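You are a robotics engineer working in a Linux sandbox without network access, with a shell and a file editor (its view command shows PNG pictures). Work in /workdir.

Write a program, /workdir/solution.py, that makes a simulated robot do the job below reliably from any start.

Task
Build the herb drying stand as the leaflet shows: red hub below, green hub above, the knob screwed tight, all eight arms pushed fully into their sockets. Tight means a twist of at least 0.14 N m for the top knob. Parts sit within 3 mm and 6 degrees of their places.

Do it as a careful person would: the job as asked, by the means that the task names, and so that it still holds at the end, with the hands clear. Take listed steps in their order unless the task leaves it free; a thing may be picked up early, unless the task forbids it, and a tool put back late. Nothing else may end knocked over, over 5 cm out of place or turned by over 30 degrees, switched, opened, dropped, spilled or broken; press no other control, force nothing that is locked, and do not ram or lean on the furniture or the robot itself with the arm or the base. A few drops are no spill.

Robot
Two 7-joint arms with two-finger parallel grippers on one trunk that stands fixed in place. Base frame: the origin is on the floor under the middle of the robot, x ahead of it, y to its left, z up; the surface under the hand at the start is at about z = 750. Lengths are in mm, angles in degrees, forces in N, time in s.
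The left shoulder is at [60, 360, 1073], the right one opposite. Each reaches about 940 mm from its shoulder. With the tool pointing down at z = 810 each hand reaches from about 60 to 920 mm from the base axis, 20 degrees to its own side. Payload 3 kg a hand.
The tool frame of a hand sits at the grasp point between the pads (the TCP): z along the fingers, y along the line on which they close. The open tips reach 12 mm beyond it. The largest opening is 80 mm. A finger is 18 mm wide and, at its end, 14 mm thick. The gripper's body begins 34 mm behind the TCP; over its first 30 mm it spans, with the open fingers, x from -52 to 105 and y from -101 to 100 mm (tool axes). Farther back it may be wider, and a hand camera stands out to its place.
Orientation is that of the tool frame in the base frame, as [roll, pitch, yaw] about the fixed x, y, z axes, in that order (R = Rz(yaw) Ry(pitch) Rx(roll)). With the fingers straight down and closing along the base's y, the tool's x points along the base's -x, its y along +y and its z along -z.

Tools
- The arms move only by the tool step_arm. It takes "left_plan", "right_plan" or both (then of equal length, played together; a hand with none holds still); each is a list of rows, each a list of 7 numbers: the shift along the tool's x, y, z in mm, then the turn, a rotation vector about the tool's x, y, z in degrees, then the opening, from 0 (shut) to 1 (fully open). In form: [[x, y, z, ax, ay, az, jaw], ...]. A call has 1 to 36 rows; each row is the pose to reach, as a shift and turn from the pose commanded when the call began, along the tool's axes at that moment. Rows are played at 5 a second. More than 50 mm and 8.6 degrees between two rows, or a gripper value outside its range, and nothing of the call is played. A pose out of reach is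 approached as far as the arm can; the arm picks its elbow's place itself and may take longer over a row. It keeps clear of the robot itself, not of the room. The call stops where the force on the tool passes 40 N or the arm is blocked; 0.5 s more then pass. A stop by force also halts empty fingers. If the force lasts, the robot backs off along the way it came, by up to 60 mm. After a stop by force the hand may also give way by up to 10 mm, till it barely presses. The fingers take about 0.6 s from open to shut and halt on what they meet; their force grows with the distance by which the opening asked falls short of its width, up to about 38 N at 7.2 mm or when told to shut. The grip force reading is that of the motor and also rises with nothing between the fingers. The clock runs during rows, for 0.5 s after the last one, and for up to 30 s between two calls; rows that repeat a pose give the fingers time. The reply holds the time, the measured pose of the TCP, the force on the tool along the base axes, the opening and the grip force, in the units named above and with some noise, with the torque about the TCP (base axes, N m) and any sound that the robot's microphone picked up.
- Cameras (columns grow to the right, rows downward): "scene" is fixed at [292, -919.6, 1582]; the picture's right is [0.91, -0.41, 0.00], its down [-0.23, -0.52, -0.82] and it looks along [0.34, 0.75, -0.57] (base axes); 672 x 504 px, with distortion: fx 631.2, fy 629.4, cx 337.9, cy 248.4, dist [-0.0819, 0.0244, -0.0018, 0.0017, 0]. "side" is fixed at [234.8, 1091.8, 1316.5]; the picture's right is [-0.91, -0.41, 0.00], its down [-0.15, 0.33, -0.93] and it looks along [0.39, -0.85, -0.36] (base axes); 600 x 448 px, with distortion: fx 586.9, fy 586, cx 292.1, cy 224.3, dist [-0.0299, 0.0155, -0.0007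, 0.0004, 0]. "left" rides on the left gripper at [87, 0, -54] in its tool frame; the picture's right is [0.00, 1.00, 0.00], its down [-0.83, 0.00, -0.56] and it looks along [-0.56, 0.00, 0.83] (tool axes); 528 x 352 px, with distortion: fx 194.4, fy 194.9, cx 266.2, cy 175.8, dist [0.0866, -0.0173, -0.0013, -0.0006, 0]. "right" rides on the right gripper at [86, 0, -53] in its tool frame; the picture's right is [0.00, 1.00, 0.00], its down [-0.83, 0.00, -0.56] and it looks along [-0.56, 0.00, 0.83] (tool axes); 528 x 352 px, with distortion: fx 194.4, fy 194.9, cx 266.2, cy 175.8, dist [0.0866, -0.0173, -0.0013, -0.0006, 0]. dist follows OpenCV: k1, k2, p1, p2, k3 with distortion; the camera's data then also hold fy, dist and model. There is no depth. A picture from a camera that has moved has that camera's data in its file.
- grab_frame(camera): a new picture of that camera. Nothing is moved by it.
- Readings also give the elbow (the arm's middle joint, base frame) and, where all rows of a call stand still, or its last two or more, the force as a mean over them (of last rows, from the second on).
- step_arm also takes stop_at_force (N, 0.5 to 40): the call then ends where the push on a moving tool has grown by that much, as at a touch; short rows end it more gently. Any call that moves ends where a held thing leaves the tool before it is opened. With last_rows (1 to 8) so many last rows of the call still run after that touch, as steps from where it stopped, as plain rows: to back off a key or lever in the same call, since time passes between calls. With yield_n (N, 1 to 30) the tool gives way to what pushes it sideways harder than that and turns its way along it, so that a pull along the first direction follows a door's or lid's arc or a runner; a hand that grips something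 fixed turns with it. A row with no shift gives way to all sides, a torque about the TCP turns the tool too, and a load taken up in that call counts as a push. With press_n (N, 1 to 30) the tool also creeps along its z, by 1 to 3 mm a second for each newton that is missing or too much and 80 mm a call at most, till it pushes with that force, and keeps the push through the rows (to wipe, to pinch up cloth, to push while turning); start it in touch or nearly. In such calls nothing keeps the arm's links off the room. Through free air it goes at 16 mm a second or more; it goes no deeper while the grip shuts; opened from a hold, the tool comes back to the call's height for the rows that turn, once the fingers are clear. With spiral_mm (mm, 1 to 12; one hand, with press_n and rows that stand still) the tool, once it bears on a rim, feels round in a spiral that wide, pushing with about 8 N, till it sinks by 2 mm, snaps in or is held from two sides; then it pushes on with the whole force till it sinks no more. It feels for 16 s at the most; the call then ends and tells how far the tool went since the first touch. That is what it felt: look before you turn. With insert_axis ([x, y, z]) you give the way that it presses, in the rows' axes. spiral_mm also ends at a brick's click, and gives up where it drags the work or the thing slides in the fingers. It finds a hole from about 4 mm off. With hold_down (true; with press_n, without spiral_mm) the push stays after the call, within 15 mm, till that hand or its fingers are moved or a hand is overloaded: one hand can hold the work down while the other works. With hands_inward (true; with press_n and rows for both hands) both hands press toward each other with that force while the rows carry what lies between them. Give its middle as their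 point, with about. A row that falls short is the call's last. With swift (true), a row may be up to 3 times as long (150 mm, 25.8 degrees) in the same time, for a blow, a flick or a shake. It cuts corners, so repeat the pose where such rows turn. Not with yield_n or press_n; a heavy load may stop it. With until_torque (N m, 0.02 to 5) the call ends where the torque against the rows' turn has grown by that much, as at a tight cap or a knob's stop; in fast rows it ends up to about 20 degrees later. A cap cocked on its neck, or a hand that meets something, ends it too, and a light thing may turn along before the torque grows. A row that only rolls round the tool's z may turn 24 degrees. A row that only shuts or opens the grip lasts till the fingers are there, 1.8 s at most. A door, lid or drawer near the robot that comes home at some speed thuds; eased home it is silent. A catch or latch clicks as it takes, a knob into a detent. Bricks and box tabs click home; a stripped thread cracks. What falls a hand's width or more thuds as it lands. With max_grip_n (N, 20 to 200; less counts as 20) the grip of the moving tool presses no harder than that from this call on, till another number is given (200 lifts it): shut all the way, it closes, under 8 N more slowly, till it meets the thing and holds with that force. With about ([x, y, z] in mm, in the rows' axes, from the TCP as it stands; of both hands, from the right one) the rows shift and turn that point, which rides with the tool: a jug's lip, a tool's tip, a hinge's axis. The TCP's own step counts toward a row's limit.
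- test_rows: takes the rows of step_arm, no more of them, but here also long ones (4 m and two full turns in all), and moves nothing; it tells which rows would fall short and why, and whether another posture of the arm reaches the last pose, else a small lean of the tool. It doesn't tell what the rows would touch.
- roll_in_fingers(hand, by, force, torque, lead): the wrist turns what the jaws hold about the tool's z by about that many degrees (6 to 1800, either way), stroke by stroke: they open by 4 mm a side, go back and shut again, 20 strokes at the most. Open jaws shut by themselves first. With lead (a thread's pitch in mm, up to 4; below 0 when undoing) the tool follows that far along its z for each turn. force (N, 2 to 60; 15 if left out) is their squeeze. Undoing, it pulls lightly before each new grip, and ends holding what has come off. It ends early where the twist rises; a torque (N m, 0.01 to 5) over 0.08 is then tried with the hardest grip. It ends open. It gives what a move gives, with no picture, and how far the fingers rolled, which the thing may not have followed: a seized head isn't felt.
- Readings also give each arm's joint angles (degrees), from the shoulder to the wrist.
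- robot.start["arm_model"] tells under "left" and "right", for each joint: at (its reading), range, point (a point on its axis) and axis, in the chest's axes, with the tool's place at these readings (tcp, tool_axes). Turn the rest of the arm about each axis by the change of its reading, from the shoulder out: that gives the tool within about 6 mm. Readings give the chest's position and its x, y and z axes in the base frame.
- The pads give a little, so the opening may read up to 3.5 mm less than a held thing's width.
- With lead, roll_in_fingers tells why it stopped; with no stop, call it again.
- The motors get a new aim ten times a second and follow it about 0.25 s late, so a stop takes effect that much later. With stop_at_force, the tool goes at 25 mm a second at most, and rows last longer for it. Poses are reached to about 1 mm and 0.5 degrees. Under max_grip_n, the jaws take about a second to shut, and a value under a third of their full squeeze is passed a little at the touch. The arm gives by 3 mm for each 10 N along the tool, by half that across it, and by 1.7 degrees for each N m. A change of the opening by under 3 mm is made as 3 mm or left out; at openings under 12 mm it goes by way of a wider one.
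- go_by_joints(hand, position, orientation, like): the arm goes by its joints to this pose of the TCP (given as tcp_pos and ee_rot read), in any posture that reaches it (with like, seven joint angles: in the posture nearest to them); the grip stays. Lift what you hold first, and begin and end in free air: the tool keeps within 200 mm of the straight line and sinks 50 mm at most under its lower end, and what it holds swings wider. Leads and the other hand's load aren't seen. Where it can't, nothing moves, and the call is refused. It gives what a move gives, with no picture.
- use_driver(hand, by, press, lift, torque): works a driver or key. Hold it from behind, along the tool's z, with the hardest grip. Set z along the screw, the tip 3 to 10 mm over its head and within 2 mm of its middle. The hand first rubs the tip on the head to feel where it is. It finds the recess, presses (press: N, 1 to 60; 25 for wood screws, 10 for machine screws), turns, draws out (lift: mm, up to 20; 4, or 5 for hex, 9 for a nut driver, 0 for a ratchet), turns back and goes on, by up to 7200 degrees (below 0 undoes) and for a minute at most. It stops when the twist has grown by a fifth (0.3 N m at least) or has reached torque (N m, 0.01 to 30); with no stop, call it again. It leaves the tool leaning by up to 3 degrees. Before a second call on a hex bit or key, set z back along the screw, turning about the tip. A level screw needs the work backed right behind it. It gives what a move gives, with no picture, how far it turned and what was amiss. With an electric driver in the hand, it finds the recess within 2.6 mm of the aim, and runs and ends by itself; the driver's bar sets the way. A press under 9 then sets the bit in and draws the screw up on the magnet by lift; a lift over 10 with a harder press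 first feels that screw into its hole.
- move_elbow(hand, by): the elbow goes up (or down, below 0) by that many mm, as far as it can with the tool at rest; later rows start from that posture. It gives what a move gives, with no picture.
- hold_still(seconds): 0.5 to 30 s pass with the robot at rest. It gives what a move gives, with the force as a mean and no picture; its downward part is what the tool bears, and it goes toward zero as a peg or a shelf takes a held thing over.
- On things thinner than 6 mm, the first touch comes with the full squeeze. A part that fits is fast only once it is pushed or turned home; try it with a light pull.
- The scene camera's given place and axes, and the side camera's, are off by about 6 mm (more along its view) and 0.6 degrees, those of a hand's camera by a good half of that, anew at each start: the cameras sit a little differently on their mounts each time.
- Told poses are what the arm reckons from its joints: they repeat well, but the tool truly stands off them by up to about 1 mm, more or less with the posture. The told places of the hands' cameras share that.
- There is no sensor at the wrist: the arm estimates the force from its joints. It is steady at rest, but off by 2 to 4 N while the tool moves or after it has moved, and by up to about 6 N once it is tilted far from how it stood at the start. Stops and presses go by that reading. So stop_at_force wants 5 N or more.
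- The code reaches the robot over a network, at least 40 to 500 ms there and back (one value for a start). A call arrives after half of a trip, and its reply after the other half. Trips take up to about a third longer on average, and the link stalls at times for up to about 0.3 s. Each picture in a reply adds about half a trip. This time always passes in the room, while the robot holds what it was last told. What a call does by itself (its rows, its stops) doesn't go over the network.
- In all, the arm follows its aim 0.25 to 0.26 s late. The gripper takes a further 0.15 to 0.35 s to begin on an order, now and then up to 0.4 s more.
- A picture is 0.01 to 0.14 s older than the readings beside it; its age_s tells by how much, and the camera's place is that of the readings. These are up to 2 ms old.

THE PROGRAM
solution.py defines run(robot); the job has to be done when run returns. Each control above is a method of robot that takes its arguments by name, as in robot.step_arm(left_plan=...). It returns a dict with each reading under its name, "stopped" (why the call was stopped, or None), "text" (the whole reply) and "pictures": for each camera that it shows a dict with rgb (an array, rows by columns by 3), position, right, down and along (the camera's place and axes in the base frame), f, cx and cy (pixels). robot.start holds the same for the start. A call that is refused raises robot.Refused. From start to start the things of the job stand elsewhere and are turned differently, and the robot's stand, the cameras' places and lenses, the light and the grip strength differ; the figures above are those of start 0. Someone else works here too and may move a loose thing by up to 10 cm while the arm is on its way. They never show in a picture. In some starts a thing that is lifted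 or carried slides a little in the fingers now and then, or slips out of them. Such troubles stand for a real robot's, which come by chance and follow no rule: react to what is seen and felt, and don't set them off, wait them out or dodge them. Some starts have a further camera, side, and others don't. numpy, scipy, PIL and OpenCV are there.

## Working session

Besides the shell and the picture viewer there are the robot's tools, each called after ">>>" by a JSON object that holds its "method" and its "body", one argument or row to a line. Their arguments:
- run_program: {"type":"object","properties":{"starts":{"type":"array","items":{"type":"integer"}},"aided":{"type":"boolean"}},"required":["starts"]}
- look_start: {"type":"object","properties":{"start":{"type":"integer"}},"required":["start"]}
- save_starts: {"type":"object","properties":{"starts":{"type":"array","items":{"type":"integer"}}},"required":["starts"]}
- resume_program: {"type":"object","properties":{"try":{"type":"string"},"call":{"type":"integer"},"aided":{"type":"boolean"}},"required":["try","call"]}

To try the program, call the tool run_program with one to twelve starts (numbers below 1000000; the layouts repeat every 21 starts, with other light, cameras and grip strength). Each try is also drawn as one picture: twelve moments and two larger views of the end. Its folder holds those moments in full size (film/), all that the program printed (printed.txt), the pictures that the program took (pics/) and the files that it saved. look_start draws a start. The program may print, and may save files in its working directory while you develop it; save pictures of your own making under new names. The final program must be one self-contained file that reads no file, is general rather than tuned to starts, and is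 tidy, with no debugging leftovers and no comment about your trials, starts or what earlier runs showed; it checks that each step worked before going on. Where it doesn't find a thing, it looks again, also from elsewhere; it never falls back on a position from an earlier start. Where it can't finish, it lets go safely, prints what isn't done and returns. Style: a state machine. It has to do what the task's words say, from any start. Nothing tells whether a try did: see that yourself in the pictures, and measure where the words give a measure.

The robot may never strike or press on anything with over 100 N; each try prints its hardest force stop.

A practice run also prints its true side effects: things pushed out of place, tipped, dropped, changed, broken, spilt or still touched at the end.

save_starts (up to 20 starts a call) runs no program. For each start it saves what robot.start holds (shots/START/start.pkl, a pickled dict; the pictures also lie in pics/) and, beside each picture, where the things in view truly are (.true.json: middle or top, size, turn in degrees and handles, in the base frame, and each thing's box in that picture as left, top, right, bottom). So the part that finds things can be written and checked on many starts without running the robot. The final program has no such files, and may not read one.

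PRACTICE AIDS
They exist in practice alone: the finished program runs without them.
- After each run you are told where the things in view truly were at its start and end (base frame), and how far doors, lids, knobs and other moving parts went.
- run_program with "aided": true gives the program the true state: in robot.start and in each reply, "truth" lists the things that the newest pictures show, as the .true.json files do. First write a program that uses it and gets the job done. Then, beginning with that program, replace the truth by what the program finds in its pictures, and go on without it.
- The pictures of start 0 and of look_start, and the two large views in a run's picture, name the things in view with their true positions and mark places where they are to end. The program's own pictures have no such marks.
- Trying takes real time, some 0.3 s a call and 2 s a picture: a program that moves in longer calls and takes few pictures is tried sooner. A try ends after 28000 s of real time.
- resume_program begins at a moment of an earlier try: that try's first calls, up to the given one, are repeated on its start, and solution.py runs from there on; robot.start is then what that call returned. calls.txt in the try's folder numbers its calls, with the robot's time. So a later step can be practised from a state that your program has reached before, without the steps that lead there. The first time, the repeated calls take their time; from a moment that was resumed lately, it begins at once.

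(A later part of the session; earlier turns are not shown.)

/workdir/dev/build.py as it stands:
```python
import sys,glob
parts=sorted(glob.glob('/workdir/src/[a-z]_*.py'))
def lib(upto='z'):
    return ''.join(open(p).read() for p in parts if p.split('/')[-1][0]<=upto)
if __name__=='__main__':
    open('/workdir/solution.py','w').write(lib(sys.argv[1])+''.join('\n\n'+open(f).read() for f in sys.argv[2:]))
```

View /tmp/a.png

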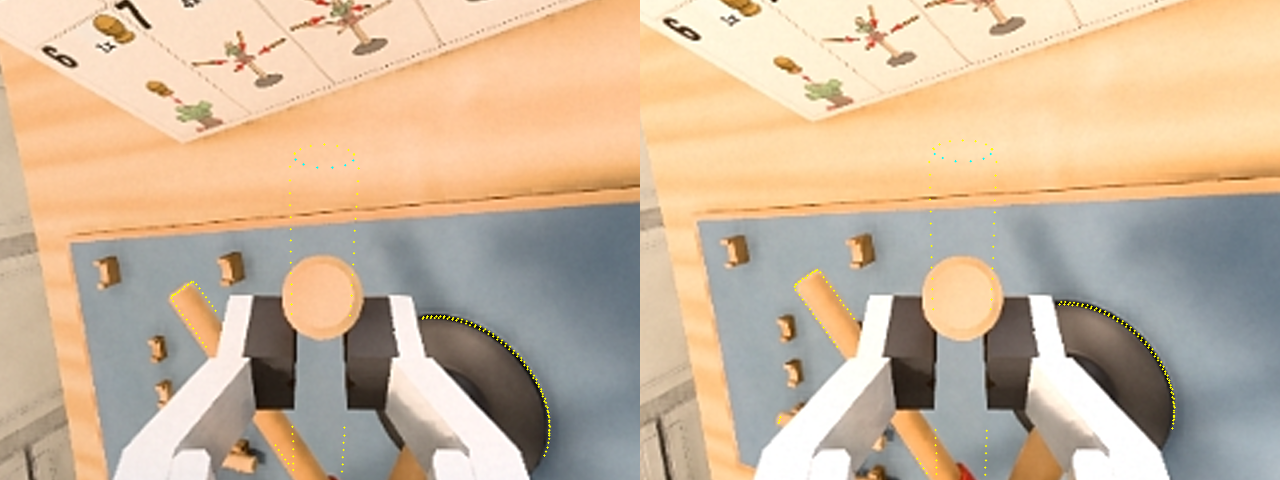

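```bash
cd /workdir && ls && wc -l src/* && python3 dev/names.py | head -30
```

```text
dev
pics
runs
shots
solution.py
src
src_bak_0435
start0
    83 src/a_geometry.py
   129 src/b_shape.py
   112 src/c_parts.py
   260 src/d_vision.py
    91 src/e_arm.py
    71 src/f_rig.py
   190 src/g_room.py
   189 src/h_find.py
   205 src/i_plan.py
   242 src/j_bench.py
   468 src/k_skills.py
   204 src/l_job.py
  2244 total
unused local c hit
unused local side hand_bodies
unused local start play
unused local carried __init__
unused local balls __init__
unused local T shifted
unused local board colour_gains
unused local points find_board
unused local T lying
unused local under spot
unused local tilt spot
unused local rolls recognise
unused local view best_of
unused local board best_of
unused local known best_of
unused local tries best_of
unused local board look_alikes
unused local eye look_alikes
unused local middle look_alikes
unused local base around
unused local width around
unused local easiest around
unused local slack around
unused local extra around
unused local depth around
unused local power around
unused local host seat_goals
unused local axes lambda
unused local skip bodies
unused local kind loose
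```

```bash
cd /workdir && cat src/l_job.py
```

```text
# ----------------------------------------------------------------------------
# The job, as a state machine: each state does its step, checks it and names the next state
# ----------------------------------------------------------------------------

MOST_TROUBLES = 8   # in one step
HARD = 7.0          # the cost of a plan that leaves no margin


class Job(Handler):
    def __init__(self, robot):
        super().__init__(robot)
        self.far_views = []
        self.calibrated = set()
        self.gathered = False
        self.tight = False
        self.troubles = Counter()
        self.setbacks = Trouble, robot.Refused, ValueError, LookupError   # the last two come of empty measurements

    def run(self):
        state = "survey"
        while state:
            try:
                state = getattr(self, state)()
            except self.setbacks as trouble:
                print(f"{state}: {trouble}")
                self.troubles[len(self.stand)] += 1
                state = "recover" if self.troubles[len(self.stand)] <= MOST_TROUBLES else "give_up"

    def choose(self):
        if len(self.calibrated) < len(SIDES):
            return "learn_cameras" if self.loose("foot") else "survey"
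        if self.held:
            ready = self.gathered and self.next_part and not self.unseated
            return "put_in" if ready and self.held.kind == kind_of(self.next_part) else "lay_down"
        if "foot" not in self.stand:
            return "place_foot"
        if not self.gathered:
            return "gather"
        if "knob" in self.stand and not self.tight:
            return "tighten"
        if self.next_part:
            return "draw_out" if self.unseated else "fetch"
        return "inspect"

    def see_board(self):
        """Takes the cameras' colour casts and the board from the far views; tells if the board is as believed."""
        views, believed = self.rig.first_views + self.far_views, self.board
        for side in SIDES:
            self.rig.gains[side] *= colour_gains([view for view in views if view.side == side], believed)
        self.board = find_board(views) or believed
        return np.abs(np.r_[(self.board.T - believed.T)[:2, 3], self.board.half - believed.half]).max() < 25

    def survey(self):
        self.see_board()
        for _ in range(3):
            self.far_views = list(self.overview())
            if self.see_board():
                break
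        self.take_stock(self.far_views, KIT)
        if not self.loose("foot"):
            raise Trouble("the foot is not to be found")
        return "choose"

    def learn_cameras(self):
        side = next(side for side in SIDES[::-1] if side not in self.calibrated)
        self.calibrate(side, self.loose("foot")[0], self.far_views)
        self.calibrated.add(side)
        self.see_board()
        self.foot_home = self.loose("foot")[0].T[:3, 3]
        for body in self.bodies():
            self.mark_rests(body)
        return "choose"

    def place_foot(self):
        self.search()
        self.slide_foot()
        return "choose"

    def gather(self):
        """Brings nearer what would be hard to take from behind the stand."""
        post = self.stand["foot"].T @ JOINTS["post"].seat
        to_come = [Body("post", post)]
        for name in ("red", "spacer", "green", "knob"):
            for body in [body for body in self.loose(name) if body.middle[0] > post[0, 3]]:
                self.things += to_come
                plan = make_plan(self, body, seat_goals(JOINTS[name]._replace(seat=on_post(name)), post))
                self.things = self.bodies(*to_come)
                if plan is None or plan.cost > HARD:
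                    self.bring_near(*self.locate(name))
            to_come.append(Body(name, post @ on_post(name)))
        self.gathered = True
        return "choose"

    def bring_near(self, body, view):
        goals = self.board_goals(body)
        plans = (make_plan(self, body, goals, avoid=self.failed_grasps, least_gap=gap) for gap in (1.0, -1.5))
        plan = next(filter(None, plans), None)
        if plan is None:
            raise Trouble(f"the {body.kind} lies where no hand can take it")
        self.pick_up(body, plan, view)
        self.set_down()

    def choose_arm(self, goals):
        """The loose arm that is easy to put in; far ones go first, and those on the side that the socket faces."""
        def handicap(body):
            x, y, _ = body.middle - self.stand["foot"].middle
            return 2 * ramp(np.sign(y) * goals[0].T[1, 2], 0.3, -0.3) - x / 300

        best = np.inf, None
        for body in sorted(self.loose("arm"), key=handicap):
            if best[0] > handicap(body) + 2.5 and (plan := make_plan(self, body, goals)):
                best = min(best, (plan.cost + handicap(body), body), key=first)
        return best[1]

    def fetch(self):
        name = self.next_part
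        joint, kind = JOINTS[name], kind_of(name)
        goals = seat_goals(joint, self.stand[joint.host].T)
        body, view = self.locate(kind, self.choose_arm(goals) if kind == "arm" else None)
        plan = make_plan(self, body, goals, avoid=self.failed_grasps)
        if plan is None:
            self.bring_near(body, view)
            return "choose"
        self.pick_up(body, plan, view)
        return "put_in"

    def put_in(self):
        name = self.next_part
        joint = JOINTS[name]
        goal = self.choose_goal(seat_goals(joint, self.stand[joint.host].T))
        if goal is None:
            self.set_down()
            raise Trouble(f"the {name} could not be put in as it was held")
        self.join(name, goal)
        print(f"{name}: in place")
        return "choose"

    def tighten(self):
        self.screw_knob()
        self.tight = True
        print("knob: tight")
        return "choose"

    def draw_out(self):
        """Takes a part that is not home out of its joint, to put it in anew."""
        name, body = self.unseated
        joint = JOINTS[name]
        view = self.watch_alone(apply(body.T, CLOUDS[body.kind][::7]), from_above(35, 30), skip=[body])
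        measure([view], Free([body], [1.5] * 6), self.things)
        lift = body.T[:3, 2] * (joint.entry + HOVER + 15 - self.height_over_seat(name, body))
        plan = make_plan(self, body, seat_goals(joint, self.stand[joint.host].T), lift, self.failed_grasps)
        if plan is None:
            raise Trouble(f"the {name} is not home and cannot be taken")
        self.unseated = None
        self.pick_up(body, plan, view, lift)
        return "choose"

    def lay_down(self):
        self.set_down()
        return "recover"

    def recover(self):
        self.back_out()
        if self.held and self.troubles[len(self.stand)] % 3 == 0:
            return "lay_down"
        if "foot" in self.stand:
            left_at = self.stand["foot"].middle
            self.review()
            if len(self.stand) == 1 and np.linalg.norm(self.stand["foot"].middle - left_at) > 12:
                self.stand, self.gathered = {}, False
        self.tight &= "knob" in self.stand
        if self.calibrated:
            self.search()
        return "choose"

    def inspect(self):
        self.review()
        if self.next_part:
            raise Trouble(f"the {self.next_part} is not in its place")
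        for side in SIDES:
            self.park(side)
        print("The stand is built.")

    def give_up(self):
        with suppress(*self.setbacks):
            self.back_out()
            if self.held:
                self.set_down()
        with suppress(*self.setbacks):
            if self.held:
                side = self.held.hand
                self.rig.go(side, shift(z=-300) @ self.rig.tools[side], 15, stop_at_force=TOUCH_FORCE)
                self.let_go()
        for side in SIDES:
            with suppress(*self.setbacks):
                self.park(side)
        undone = [name for name in JOINTS if name not in self.stand] + ["tightening the knob"] * (not self.tight)
        print("Not done:", ", ".join(undone) or "the last check")


def run(robot):
    Job(robot).run()
```

```bash
cd /workdir && cat src/k_skills.py
```

```text
# ----------------------------------------------------------------------------
# Handling the parts
# ----------------------------------------------------------------------------

FOOT_SHIFT, FOOT_TURN = 40.0, 23.0
SLIDE_SPREAD = (2.0, 0.7, 2.0, 1.5, 3.0, 1.5)   # how a held thing may sit otherwise than it was taken
SLIP_SPREAD = (6.0, 1.5, 6.0, 4.0, 25.0, 4.0)   # and how, once it has slipped
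FOOT_SPREAD = (1.5, 1.5, 0.5, 0.3, 0.3, 2.0)
LEAN_SPREAD = (1.0, 1.0, 0.6, 0.8, 0.8, 2.0)    # the post has play in the foot
# By how many degrees a part that does not go in is turned, and by how many mm it is taken aside, try after try.
SQUARE_TRIES = (0, 0), (3, 0), (-3, 0), (0, 0), (5.5, 0), (-5.5, 0), (0, 0.7), (0, -0.7)
ROUND_TRIES = (0, 0), (0, 0.9), (0, -0.9), (0, 0)
KNOB_TORQUE, KNOB_LEAD = 0.22, 1.2


def in_joint(body):
    """A part that sits in its joint, free to be measured; an arm droops a little."""
    tilt = 2.5 if body.kind == "arm" else 0.7
    return Free([body], (0.5, 0.5, 2.0, tilt, tilt, 2.0), body.T @ shift(z=10))


class Handler(Bench):
    def __init__(self, robot):
        super().__init__(robot)
        self.grasp = None         # the grasp that was last chosen
        self.way_out = None       # a hand that is in a tight place, and its pose outside if it holds a thing
        self.failed_grasps = []
        self.foot_home = None     # where the foot was first seen
        self.unseated = None      # the name and the body of a part that sits in its joint, but not home

    def move(self, side, T, pace, what, slack=4.0, **options):
        """Takes a hand straight to T, and expects it to meet nothing."""
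        stopped = self.rig.go(side, T, pace, **options)
        if stopped or np.linalg.norm(between(T, self.rig.tools[side])[:3]) > slack:
            raise Trouble(f"the {side} hand was held up {what}: {stopped or 'out of reach'}")

    # Taking and leaving

    def take(self, body, plan, view):
        """Shuts a hand on a thing, after a second look at it from where the hand sets out."""
        rig, side = self.rig, plan.side
        body.T = plan.T
        self.park(OTHER[side])
        rig.grip(side, plan.grasp.opening)
        self.travel(side, body.T @ plan.grasp.T @ shift(z=-APPROACH))
        free = Free([body], (2, 2, 2, 1.5, 1.5, 3))
        measure([view, rig.look(side)], free, self.things)
        if free.match([1]) < POOR:
            raise Trouble(f"the {body.kind} is no longer where it was")
        tool = body.T @ plan.grasp.T
        self.way_out, self.grasp = (side, None), plan.grasp
        self.failed_grasps.append(tool)
        self.move(side, tool @ shift(z=-14), 20, f"before the {body.kind}", stop_at_force=TOUCH_FORCE)
        self.move(side, tool, 7, f"at the {body.kind}", stop_at_force=TOUCH_FORCE)
        rig.grip(side, 0)
        if abs(rig.widths[side] - plan.grasp.width) > 3.5:
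            raise Trouble(f"the fingers shut to {rig.widths[side]:.0f} mm on the {body.kind}")
        self.failed_grasps.pop()
        body.T, body.hand = inverse(plan.grasp.T), side

    def still_held(self):
        return self.rig.widths[self.held.hand] > self.grasp.width - 6

    def expect_held(self):
        if not self.still_held():
            raise Trouble(f"the {self.held.kind} has slipped out of the fingers")

    def check_hold(self):
        """Looks how the thing sits in the fingers; gives that view."""
        self.expect_held()
        body = self.held
        view = self.rig.look(body.hand)
        if measure([view], Free([body], SLIDE_SPREAD, HERE), self.things) < FAIR:
            free = Free([body], SLIP_SPREAD, HERE)
            pivots = [np.r_[0 * Y, degrees * Y] for degrees in sorted(range(-90, 91, 5), key=abs)]
            if measure([view], free, self.things, 30, hints=pivots) < FAIR:
                free.place(np.zeros(6))
                raise Trouble(f"the {body.kind} is not clearly seen in the fingers")
        return view

    def pick_up(self, body, plan, view, lift=LIFT * Z):
        self.take(body, plan, view)
        lifted = pose(lift) @ self.rig.tools[plan.side]
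        self.move(plan.side, lifted, 15, f"lifting the {body.kind}", stop_at_force=2 * TOUCH_FORCE)
        self.way_out = None
        self.check_hold()

    def open_hand(self, side):
        if body := self.held:
            body.T, body.hand = body.placed(self.rig.tools), None
        self.way_out = side, None
        self.rig.grip(side, self.grasp.opening)

    def let_go(self):
        """Opens the fingers and draws the hand back."""
        side, kind = self.held.hand, self.held.kind
        self.open_hand(side)
        self.move(side, self.rig.tools[side] @ shift(z=-APPROACH), 15, f"leaving the {kind}", slack=12)
        self.way_out = None

    def back_out(self):
        """Frees a hand from a tight place: with the thing if that comes along easily, else without it."""
        rig = self.rig
        if self.held and not self.still_held():
            self.things.remove(self.held)
        if self.way_out:
            side, outside = self.way_out
            if not self.held or outside is None or rig.go(side, outside, 5, stop_at_force=TOUCH_FORCE):
                self.open_hand(side)
                rig.go(side, rig.tools[side] @ shift(z=-APPROACH), 10, stop_at_force=2 * TOUCH_FORCE)
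            self.way_out = None

    def choose_goal(self, goals):
        """The best of the goals for the held thing as it sits in the fingers now, or None."""
        body = self.held
        grasp = self.grasp._replace(T=inverse(body.T))
        reach = Reach(self.space(body.hand, body, visits=[]), -2.0, ample_gap(goals))
        return best_goal(reach, grasp, goals, self.rig.joints[body.hand])[1]

    # Places on the board

    def free_places(self, body):
        """Level poses on the mat with room around them, those near to the thing and to the robot first."""
        x, y = self.board.half - 45
        places = apply(self.board.T, [(u, v, 0) for u in np.arange(-x, x, 20) for v in np.arange(-y, y, 20)])
        others = cKDTree(np.vstack([apply(b.T, CLOUDS[b.kind]) for b in self.bodies(body) if b.hand is None])[:, :2])
        room = others.query(places[:, :2])[0]
        here = apply(body.placed(self.rig.tools), MIDDLE[body.kind] * Z)
        cost = np.linalg.norm(places - here, axis=1) / 3 + places[:, 0] - 3 * np.minimum(room, 90)
        chosen = []
        for k in np.argsort(cost):
            if room[k] > 45 and all(np.linalg.norm(places[k] - place) > 55 for place in chosen):
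                chosen.append(places[k])
        return [pose(place, self.board.T[:3, :3]) for place in chosen[:8]]

    def board_goals(self, body):
        """Goals for laying a thing down on the mat."""
        tree = cKDTree(np.vstack([apply(b.T, CLOUDS[b.kind]) for b in self.bodies(body) if b.hand is None]))
        long = body.kind in ON_RESTS
        way = ways_to_lie(body.kind)[-1 if long else 0][0]
        goals = []
        for (rank, place), yaw in product(enumerate(self.free_places(body)), range(0, 360, 30)):
            T = place @ turn(Z, yaw) @ way
            points = apply(T, CLOUDS[body.kind][::4])
            if tree.query(points)[0].min() > 12 and self.board.inside(points).min() > 5:
                rolled = [T @ turn(Z, roll) for roll in (range(0, 360, 20) if long else [0])]
                goals += [Goal(shift(z=drop) @ T, shift(z=LIFT) @ T, rank / 4 + drop / 3)
                          for T in rolled for drop in range(1, 14, 3)]
        return goals

    def set_down(self):
        body, side = self.held, self.held.hand
        goal = self.choose_goal(self.board_goals(body))
        if goal is None:
            raise Trouble(f"no place to lay the {body.kind} down")
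        self.park(OTHER[side])
        self.travel(side, goal.before @ inverse(body.T))
        self.expect_held()
        self.way_out = side, self.rig.tools[side]
        self.rig.go(side, goal.T @ inverse(body.T), 10, stop_at_force=TOUCH_FORCE)
        self.let_go()

    # The foot

    def foot_goals(self, foot):
        """Poses a little nearer to the robot, turned so that one hand or the other can serve the far sockets."""
        home, here = self.foot_home, foot.T[:3, 3]
        wanted = FOOT_TURN if home[1] > 20 else np.interp(home[1], (-150, -50), (-14, -19))
        axes = (turn(Z, np.clip(wrap(wanted - heading(foot.T[:3, 0]), 90), -FOOT_TURN, FOOT_TURN)) @ foot.T)[:3, :3]
        others = cKDTree(np.vstack([apply(b.T, CLOUDS[b.kind]) for b in self.bodies(foot)])[:, :2])
        places = [home - share * FOOT_SHIFT * turn(Z, bearing)[:3, 0]
                  for share, bearing in product((1, 0.75, 0.5, 0.25), (0, 20, -20, 40, -40))]
        goals = []
        for place in [here] + [p for p in places if others.query(np.linspace(here, p, 8)[1:, :2])[0].min() > 65]:
            far = min(np.linalg.norm((place - link.shoulder)[:2]) for link in self.rig.links.values())
            cost = (place[0] - home[0] + FOOT_SHIFT + max(far - 770, 0)) / 4
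            goals.append(Goal(pose((*place[:2], here[2]), axes), foot.T, max(cost, 0)))
        return goals

    def slide_foot(self):
        foot, view = self.locate("foot")
        plan = make_plan(self, foot, self.foot_goals(foot), lift=0 * Z, avoid=self.failed_grasps)
        if plan is None:
            raise Trouble("the foot is out of reach")
        step = inverse(plan.T) @ plan.goal.T
        self.take(foot, plan, view)
        self.move(plan.side, foot.placed(self.rig.tools) @ step @ plan.grasp.T, 5, "sliding the foot", swing=3)
        self.let_go()
        if measure([self.rig.look(plan.side)], resting(foot, self.board, 2), self.things) < FAIR:
            raise Trouble("the foot is not where it was left")
        self.stand["foot"] = foot

    # Joining a part to the stand

    def host_free(self, name):
        """A part of the stand, free to be measured; the post and all that is on it lean together."""
        host, upper = self.stand[name], list(self.stand.values())[1:]
        if name == "foot":
            return Free([host], FOOT_SPREAD, host.T, upper)
        return Free([host], LEAN_SPREAD, self.stand["post"].T @ shift(z=11), [b for b in upper if b is not host])

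    def admit(self, name, body):
        """Counts a part to the stand. A hub's first socket is the one farthest from the robot."""
        if name in HUBS:
            body.T = max((body.T @ turn(Z, 90 * k) for k in range(4)), key=lambda T: (T @ socket(name, 0))[0, 3])
        self.stand[name] = body

    def height_over_seat(self, name, body):
        joint = JOINTS[name]
        return (inverse(self.stand[joint.host].T @ joint.seat) @ body.placed(self.rig.tools))[2, 3]

    def is_home(self, name, body):
        return self.height_over_seat(name, body) < JOINTS[name].floor + 2.2

    def side_view(self, name, across):
        """The points about a joint that tell how it stands, and a wish to see them from the side, square to across."""
        joint = JOINTS[name]
        seat = self.stand[joint.host].T @ joint.seat
        low, high = (-20, ARM_LENGTH + 15) if kind_of(name) == "arm" else (joint.entry - 45, joint.entry + 35)
        points = apply(seat, [(x, y, z) for z in np.linspace(low, high, 6) for x, y in ((8, 0), (-4, 7), (-4, -7))])
        rise = 30 if name == "post" else 8

        def wish(way, axes):
            return 4 * (way @ across) ** 2 + ((90 - angle(way, seat[:3, 2]) - rise) / 30) ** 2
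        return points, wish

    def leans(self, name, free):
        """Steps by which a host may have leaned away from a push along its joint, or to either side."""
        joint = JOINTS[name]
        way = frame(self.stand["foot"].T[:3, 3], Z, 1e-3 * X - (self.stand[joint.host].T @ joint.seat)[:3, 2])
        edge = way @ shift(x=25)
        tilts = product((0, 0.8, -0.8), (0.7, 1.4, 2.1, 2.8, 0, -0.7, -1.4))
        return [between(free.pivot, edge @ turn((*tilt, 0)) @ inverse(edge) @ free.pivot) for tilt in tilts]

    def see_joint(self, name, views):
        """Measures the host and the held part together; gives the Free of each and, if both show, their covariance."""
        free = host, part = self.host_free(JOINTS[name].host), Free([self.held], SLIDE_SPREAD, HERE)
        hints = self.leans(name, host)
        fit(views, free, self.things, (8, 6, 4, 3, 2))
        if host.in_view and host.match() < GOOD - 0.03:
            measure(views, host, self.things, 6, GOOD - 0.03, hints)
        if part.in_view and part.match() < GOOD - 0.05:
            measure(views, part, self.things, 12, GOOD - 0.05)
        variances = fit(views, free, self.things, (5, 3, 2, 2))[:12, :12]
        return host, part, None if any(f.in_view and f.match() < POOR for f in free) else variances

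    def gauge(self, name, views):
        """Measures a joint before it is made; gives the way across it that is least sure, and the doubt in mm."""
        joint, tools = JOINTS[name], self.rig.tools
        host, part, variances = self.see_joint(name, views)
        if variances is None:
            raise Trouble(f"the {joint.host} and the {self.held.kind} are not clearly seen together")
        mouth = self.stand[joint.host].T @ joint.seat @ shift(z=joint.entry)
        lever = mouth[:3, :2].T @ np.hstack([-host.lever(mouth[:3, 3], tools), part.lever(mouth[:3, 3], tools)])
        doubts, ways = np.linalg.eigh(lever @ variances @ lever.T)
        return mouth[:3, :2] @ ways[:, 1], np.sqrt(doubts[1])

    def seen_height(self, name):
        """How far over its place the held part stands by both cameras; what is believed stays as it is."""
        *free, variances = self.see_joint(name, [self.rig.look(side) for side in SIDES])
        height = np.inf if variances is None else self.height_over_seat(name, self.held)
        for f in free:
            f.place(np.zeros(6))
        return height

    def tool_at(self, name, roll, height):
        """The tool's pose that holds the part at a height over its place, rolled about the joint's axis."""
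        joint = JOINTS[name]
        aside = joint.aim * np.interp(joint.entry - height, (2, 6, 10), (1, 0.4, 0.15))
        return self.stand[joint.host].T @ joint.seat @ shift(x=aside, z=height) @ roll @ inverse(self.held.T)

    def slide(self, name, roll, height):
        """Takes the held part along its joint to a height, or until it meets with force; tells if it did."""
        start = self.height_over_seat(name, self.held)
        heights = [*np.linspace(start, height, 2 + int(abs(height - start) / 2))[1:], height]
        path = [self.tool_at(name, roll, h) for h in heights]
        stopped = self.rig.play(self.held.hand, path, stop_at_force=TOUCH_FORCE)
        self.expect_held()
        return stopped

    def push_home(self, name, roll, release):
        """Pushes the held part into its joint, a little way at first; tells if it is seen to get there."""
        joint = JOINTS[name]

        def short_of(height):
            self.slide(name, roll, height)
            return self.seen_height(name) - max(height, joint.floor)

        begun = joint.entry - (20 if joint.host == "post" else 6)
        short = short_of(begun) if begun > release else 0
        if short > 4.5 or (short > 2.5 and short_of(begun - 4) > short + 2):
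            return False
        short = short_of(release)
        for _ in range(2):
            if joint.aim and 0.6 < short < 5:   # the post has leaned away before the push
                release -= min(short + 1, 3)
                short = short_of(release)
        return short < 3

    def join(self, name, goal):
        """Brings the held part before its joint, lines it up by both cameras, and puts it in."""
        rig, body, joint = self.rig, self.held, JOINTS[name]
        side, helper, host = body.hand, OTHER[body.hand], self.stand[joint.host]
        step = inverse(host.T @ joint.seat) @ goal.T
        roll, release = pose(axes=step[:3, :3]), step[2, 3]
        self.park(helper)
        self.travel(side, goal.before @ inverse(body.T))
        planned = body.T
        self.gauge(name, [self.check_hold()])
        if np.abs(between(inverse(planned), inverse(body.T))).max() > 10:
            raise Trouble(f"the {name} has shifted in the fingers")
        self.way_out = side, rig.tools[side]
        hover = self.tool_at(name, roll, joint.entry + HOVER + 3)
        self.move(side, hover, 10, f"before the {joint.host}", stop_at_force=TOUCH_FORCE)
        views = [rig.look(side)]
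        unsure, doubt = self.gauge(name, views)[0], np.inf
        visits = [self.tool_at(name, roll, release) @ shift(z=-back) for back in (0, APPROACH)]
        while len(views) < 3 and doubt > 0.22:
            view = self.watch(helper, *self.side_view(name, unsure), (105, 260), (host, body), visits)
            if view is None:
                break
            views.append(view)
            unsure, doubt = self.gauge(name, views)

        unsure = unsure @ (host.T @ joint.seat)[:3, :3]
        for attempt, (twist, aside) in enumerate(SQUARE_TRIES if joint.headings == 4 else ROUND_TRIES):
            varied = pose(aside * unsure) @ roll @ turn(Z, twist)
            self.slide(name, varied, joint.entry + HOVER - 2)
            if twist == 0:
                self.gauge(name, (views[1:-1] if attempt == 0 else []) + [rig.look(helper), rig.look(side)])
            if self.push_home(name, varied, release):
                break
            if self.slide(name, varied, joint.entry + HOVER + 3):
                raise Trouble(f"the {name} sticks in the {joint.host}")
        else:
            raise Trouble(f"the {name} does not go in")
        self.let_go()
        self.confirm(name, body, joint.seat @ roll, [rig.look(s) for s in SIDES])

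    def confirm(self, name, body, seat, views):
        """Checks that a part that was let go sits in its place, and counts it to the stand."""
        joint = JOINTS[name]
        host = self.stand[joint.host]
        free = self.host_free(joint.host)
        measure(views, free, self.bodies(body), 6, GOOD - 0.03, self.leans(name, free))
        body.T = host.T @ seat @ shift(z=joint.floor)
        if measure(views, in_joint(body), self.things) < FAIR or not self.is_home(name, body):
            raise Trouble(f"the {name} is not seen in its place")
        self.admit(name, body)

    # The knob

    def screw_knob(self):
        """Rolls the knob until the twist has risen and the knob is seen down on the green hub."""
        rig, knob, green = self.rig, self.stand["knob"], self.stand["green"]
        grasp = grasps("knob")[0]
        options, reaches = [], {side: Reach(self.space(side, knob, visits=[])) for side in SIDES}
        for side, yaw in product(SIDES, range(0, 360, 20)):
            T = frame(apply(knob.T @ grasp.T, 0 * Z), -Z, turn(Z, yaw)[:3, 0])
            cost, joints = reaches[side](T, FULL_OPENING)
            if joints is not None and reaches[side](T @ shift(z=-APPROACH), FULL_OPENING)[1] is not None:
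                options.append((cost + abs(joints[6] - (JOINT_LOW[6] + JOINT_HIGH[6]) / 2) / 60, side, T))
        if not options:
            raise Trouble("the knob cannot be reached from above")
        _, side, T = min(options, key=first)
        self.park(OTHER[side])
        rig.grip(side, grasp.opening)
        self.travel(side, T @ shift(z=-APPROACH))
        self.way_out, self.grasp = (side, None), grasp
        upright, firm = T[:3, :3], 0
        for _ in range(12):
            self.see_top(rig.look(side))
            height = self.height_over_seat("knob", knob)
            if firm == 2:
                break
            self.move(side, pose(apply(knob.T @ grasp.T, 0 * Z), upright), 15, "at the knob", stop_at_force=TOUCH_FORCE)
            turns = float(np.clip(360 * (height + 1) / KNOB_LEAD, 240, 720))
            firm = firm + 1 if rig.roll(side, turns, KNOB_TORQUE, KNOB_LEAD) else 0
        if firm < 2 or height > 3.5:
            raise Trouble("the knob does not come tight")
        self.move(side, shift(z=APPROACH) @ rig.tools[side], 15, "leaving the knob", slack=12)
        self.way_out = None

    def see_top(self, view):
        """Measures the green hub, and with it the whole stand, and the knob's height on it."""
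        green, knob = self.stand["green"], self.stand["knob"]
        free = Free([green], (2, 2, 0.5, 0.7, 0.7, 4), green.T, [b for b in self.stand.values() if b is not green])
        if measure([view], free, self.things) < GOOD:
            free.spread = np.array([3, 3, 0.5, 0.7, 0.7, 30])
            if measure([view], free, self.things, 30) < FAIR:
                raise Trouble("the green hub is not clearly seen under the knob")
        knob.T = green.T @ shift(z=(inverse(green.T) @ knob.T)[2, 3])
        if measure([view], Free([knob], (0.4, 0.4, 3, 0.5, 0.5, 0.1)), self.things, 8) < POOR:
            raise Trouble("the knob is not clearly seen on the post")

    # Looking the stand over

    def find_stand(self, views):
        """Measures the stand as a whole, also where it has been shifted or turned."""
        parts = list(self.stand.values())
        free = Free(parts, (3, 3, 0.5, 0.4, 0.4, 4), parts[0].T)
        options = [(measure(views, free, self.things, 3, GOOD), free.step)]
        if options[0][0] < GOOD - 0.1:
            seen = recognise(views[-1], self.board, "foot", self.bodies(*parts), 1)
            free.spread = np.array([100, 100, 0.5, 0.4, 0.4, 200])
            for body, yaw in product([b for _, b in seen], range(-180, 180, 10)):
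                free.place(np.r_[apply(inverse(free.pivot), body.T[:3, 3])[:2], 0, 0, 0, yaw])
                options.append((measure(views[-1:], free, self.things, 1) - abs(yaw) / 3000, free.step))
        match, step = max(options, key=first)
        free.place(step)
        if len(parts) > 1:
            measure(views, Free(parts[1:], LEAN_SPREAD, parts[1].T @ shift(z=11)), self.things, 1)
        return max(match, measure(views, resting(parts[0], self.board, 1), self.things, 1)) > POOR

    def seen_in_joint(self, name, views):
        """The match and the body of a part that sits in its joint, at the height at which it fits the views best."""
        joint, known = JOINTS[name], self.stand.get(name)
        best = 0.0, known or Body(kind_of(name), self.stand[joint.host].T @ joint.seat)
        for tries in (3, 1):   # first for the part's line, then for its place on that line
            seat, options = best[1].T @ shift(z=-self.height_over_seat(name, best[1])), []
            for height in np.arange(0, joint.entry, 5):
                body = Body(kind_of(name), seat @ shift(z=height))
                others = [b for b in self.bodies(known) if b in self.stand.values() or b.hand or vacant(b, [body])]
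                options.append((measure(views, in_joint(body), others, tries) - 0.04 * (height > joint.floor), body))
                if options[0][0] > GOOD and body.kind != "arm":
                    return options[0]
            best = max(options, key=first)
        return best

    def examine(self, name, views):
        """The match and the body of what sits in a joint; a near view decides where that is not as it is believed."""
        match, body = self.seen_in_joint(name, views)
        if (match > GOOD - 0.1 and self.is_home(name, body)) if name in self.stand else match < POOR:
            return match, body
        host = JOINTS[name].host
        points, wish = self.side_view(name, 0 * Z)
        points = np.vstack([points, apply(body.T, CLOUDS[body.kind][::20])])
        view = self.watch_alone(points, wish, distance=(120, 220), skip=[self.stand[host], self.stand.get(name)])
        measure([view], self.host_free(host), self.things)
        return self.seen_in_joint(name, [view])

    def review(self):
        """Looks at the stand from three sides, and corrects what is believed of the parts that can come off it."""
        views, parts = [], list(self.stand.values())
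        for _ in range(3):
            points = np.vstack([apply(body.T, CLOUDS[body.kind][::20]) for body in parts])
            views.append(self.watch_alone(points, unlike(views, points.mean(0)), distance=(190, 300), skip=parts))
            found = self.find_stand(views)
        if not found:
            raise Trouble("the stand is not to be found")
        self.unseated = None
        for name, known in reversed(list(self.stand.items())[1:]):
            if known.kind == "arm" or name == list(self.stand)[-1]:
                match, body = self.examine(name, views)
                if match < 0.25 or (match > GOOD - 0.1 and not self.is_home(name, body)):
                    self.things.remove(self.stand.pop(name))
        name = self.next_part
        if name and (kind_of(name) == "arm" or not self.held):
            self.things = self.bodies(*filter(self.aloft, self.loose(kind_of(name))))
            match, body = self.examine(name, views)
            if match > GOOD - 0.15:
                self.things = self.bodies(*self.loose(name)) + [body]
                if self.is_home(name, body):
                    self.admit(name, body)
                else:
                    self.unseated = name, body
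```

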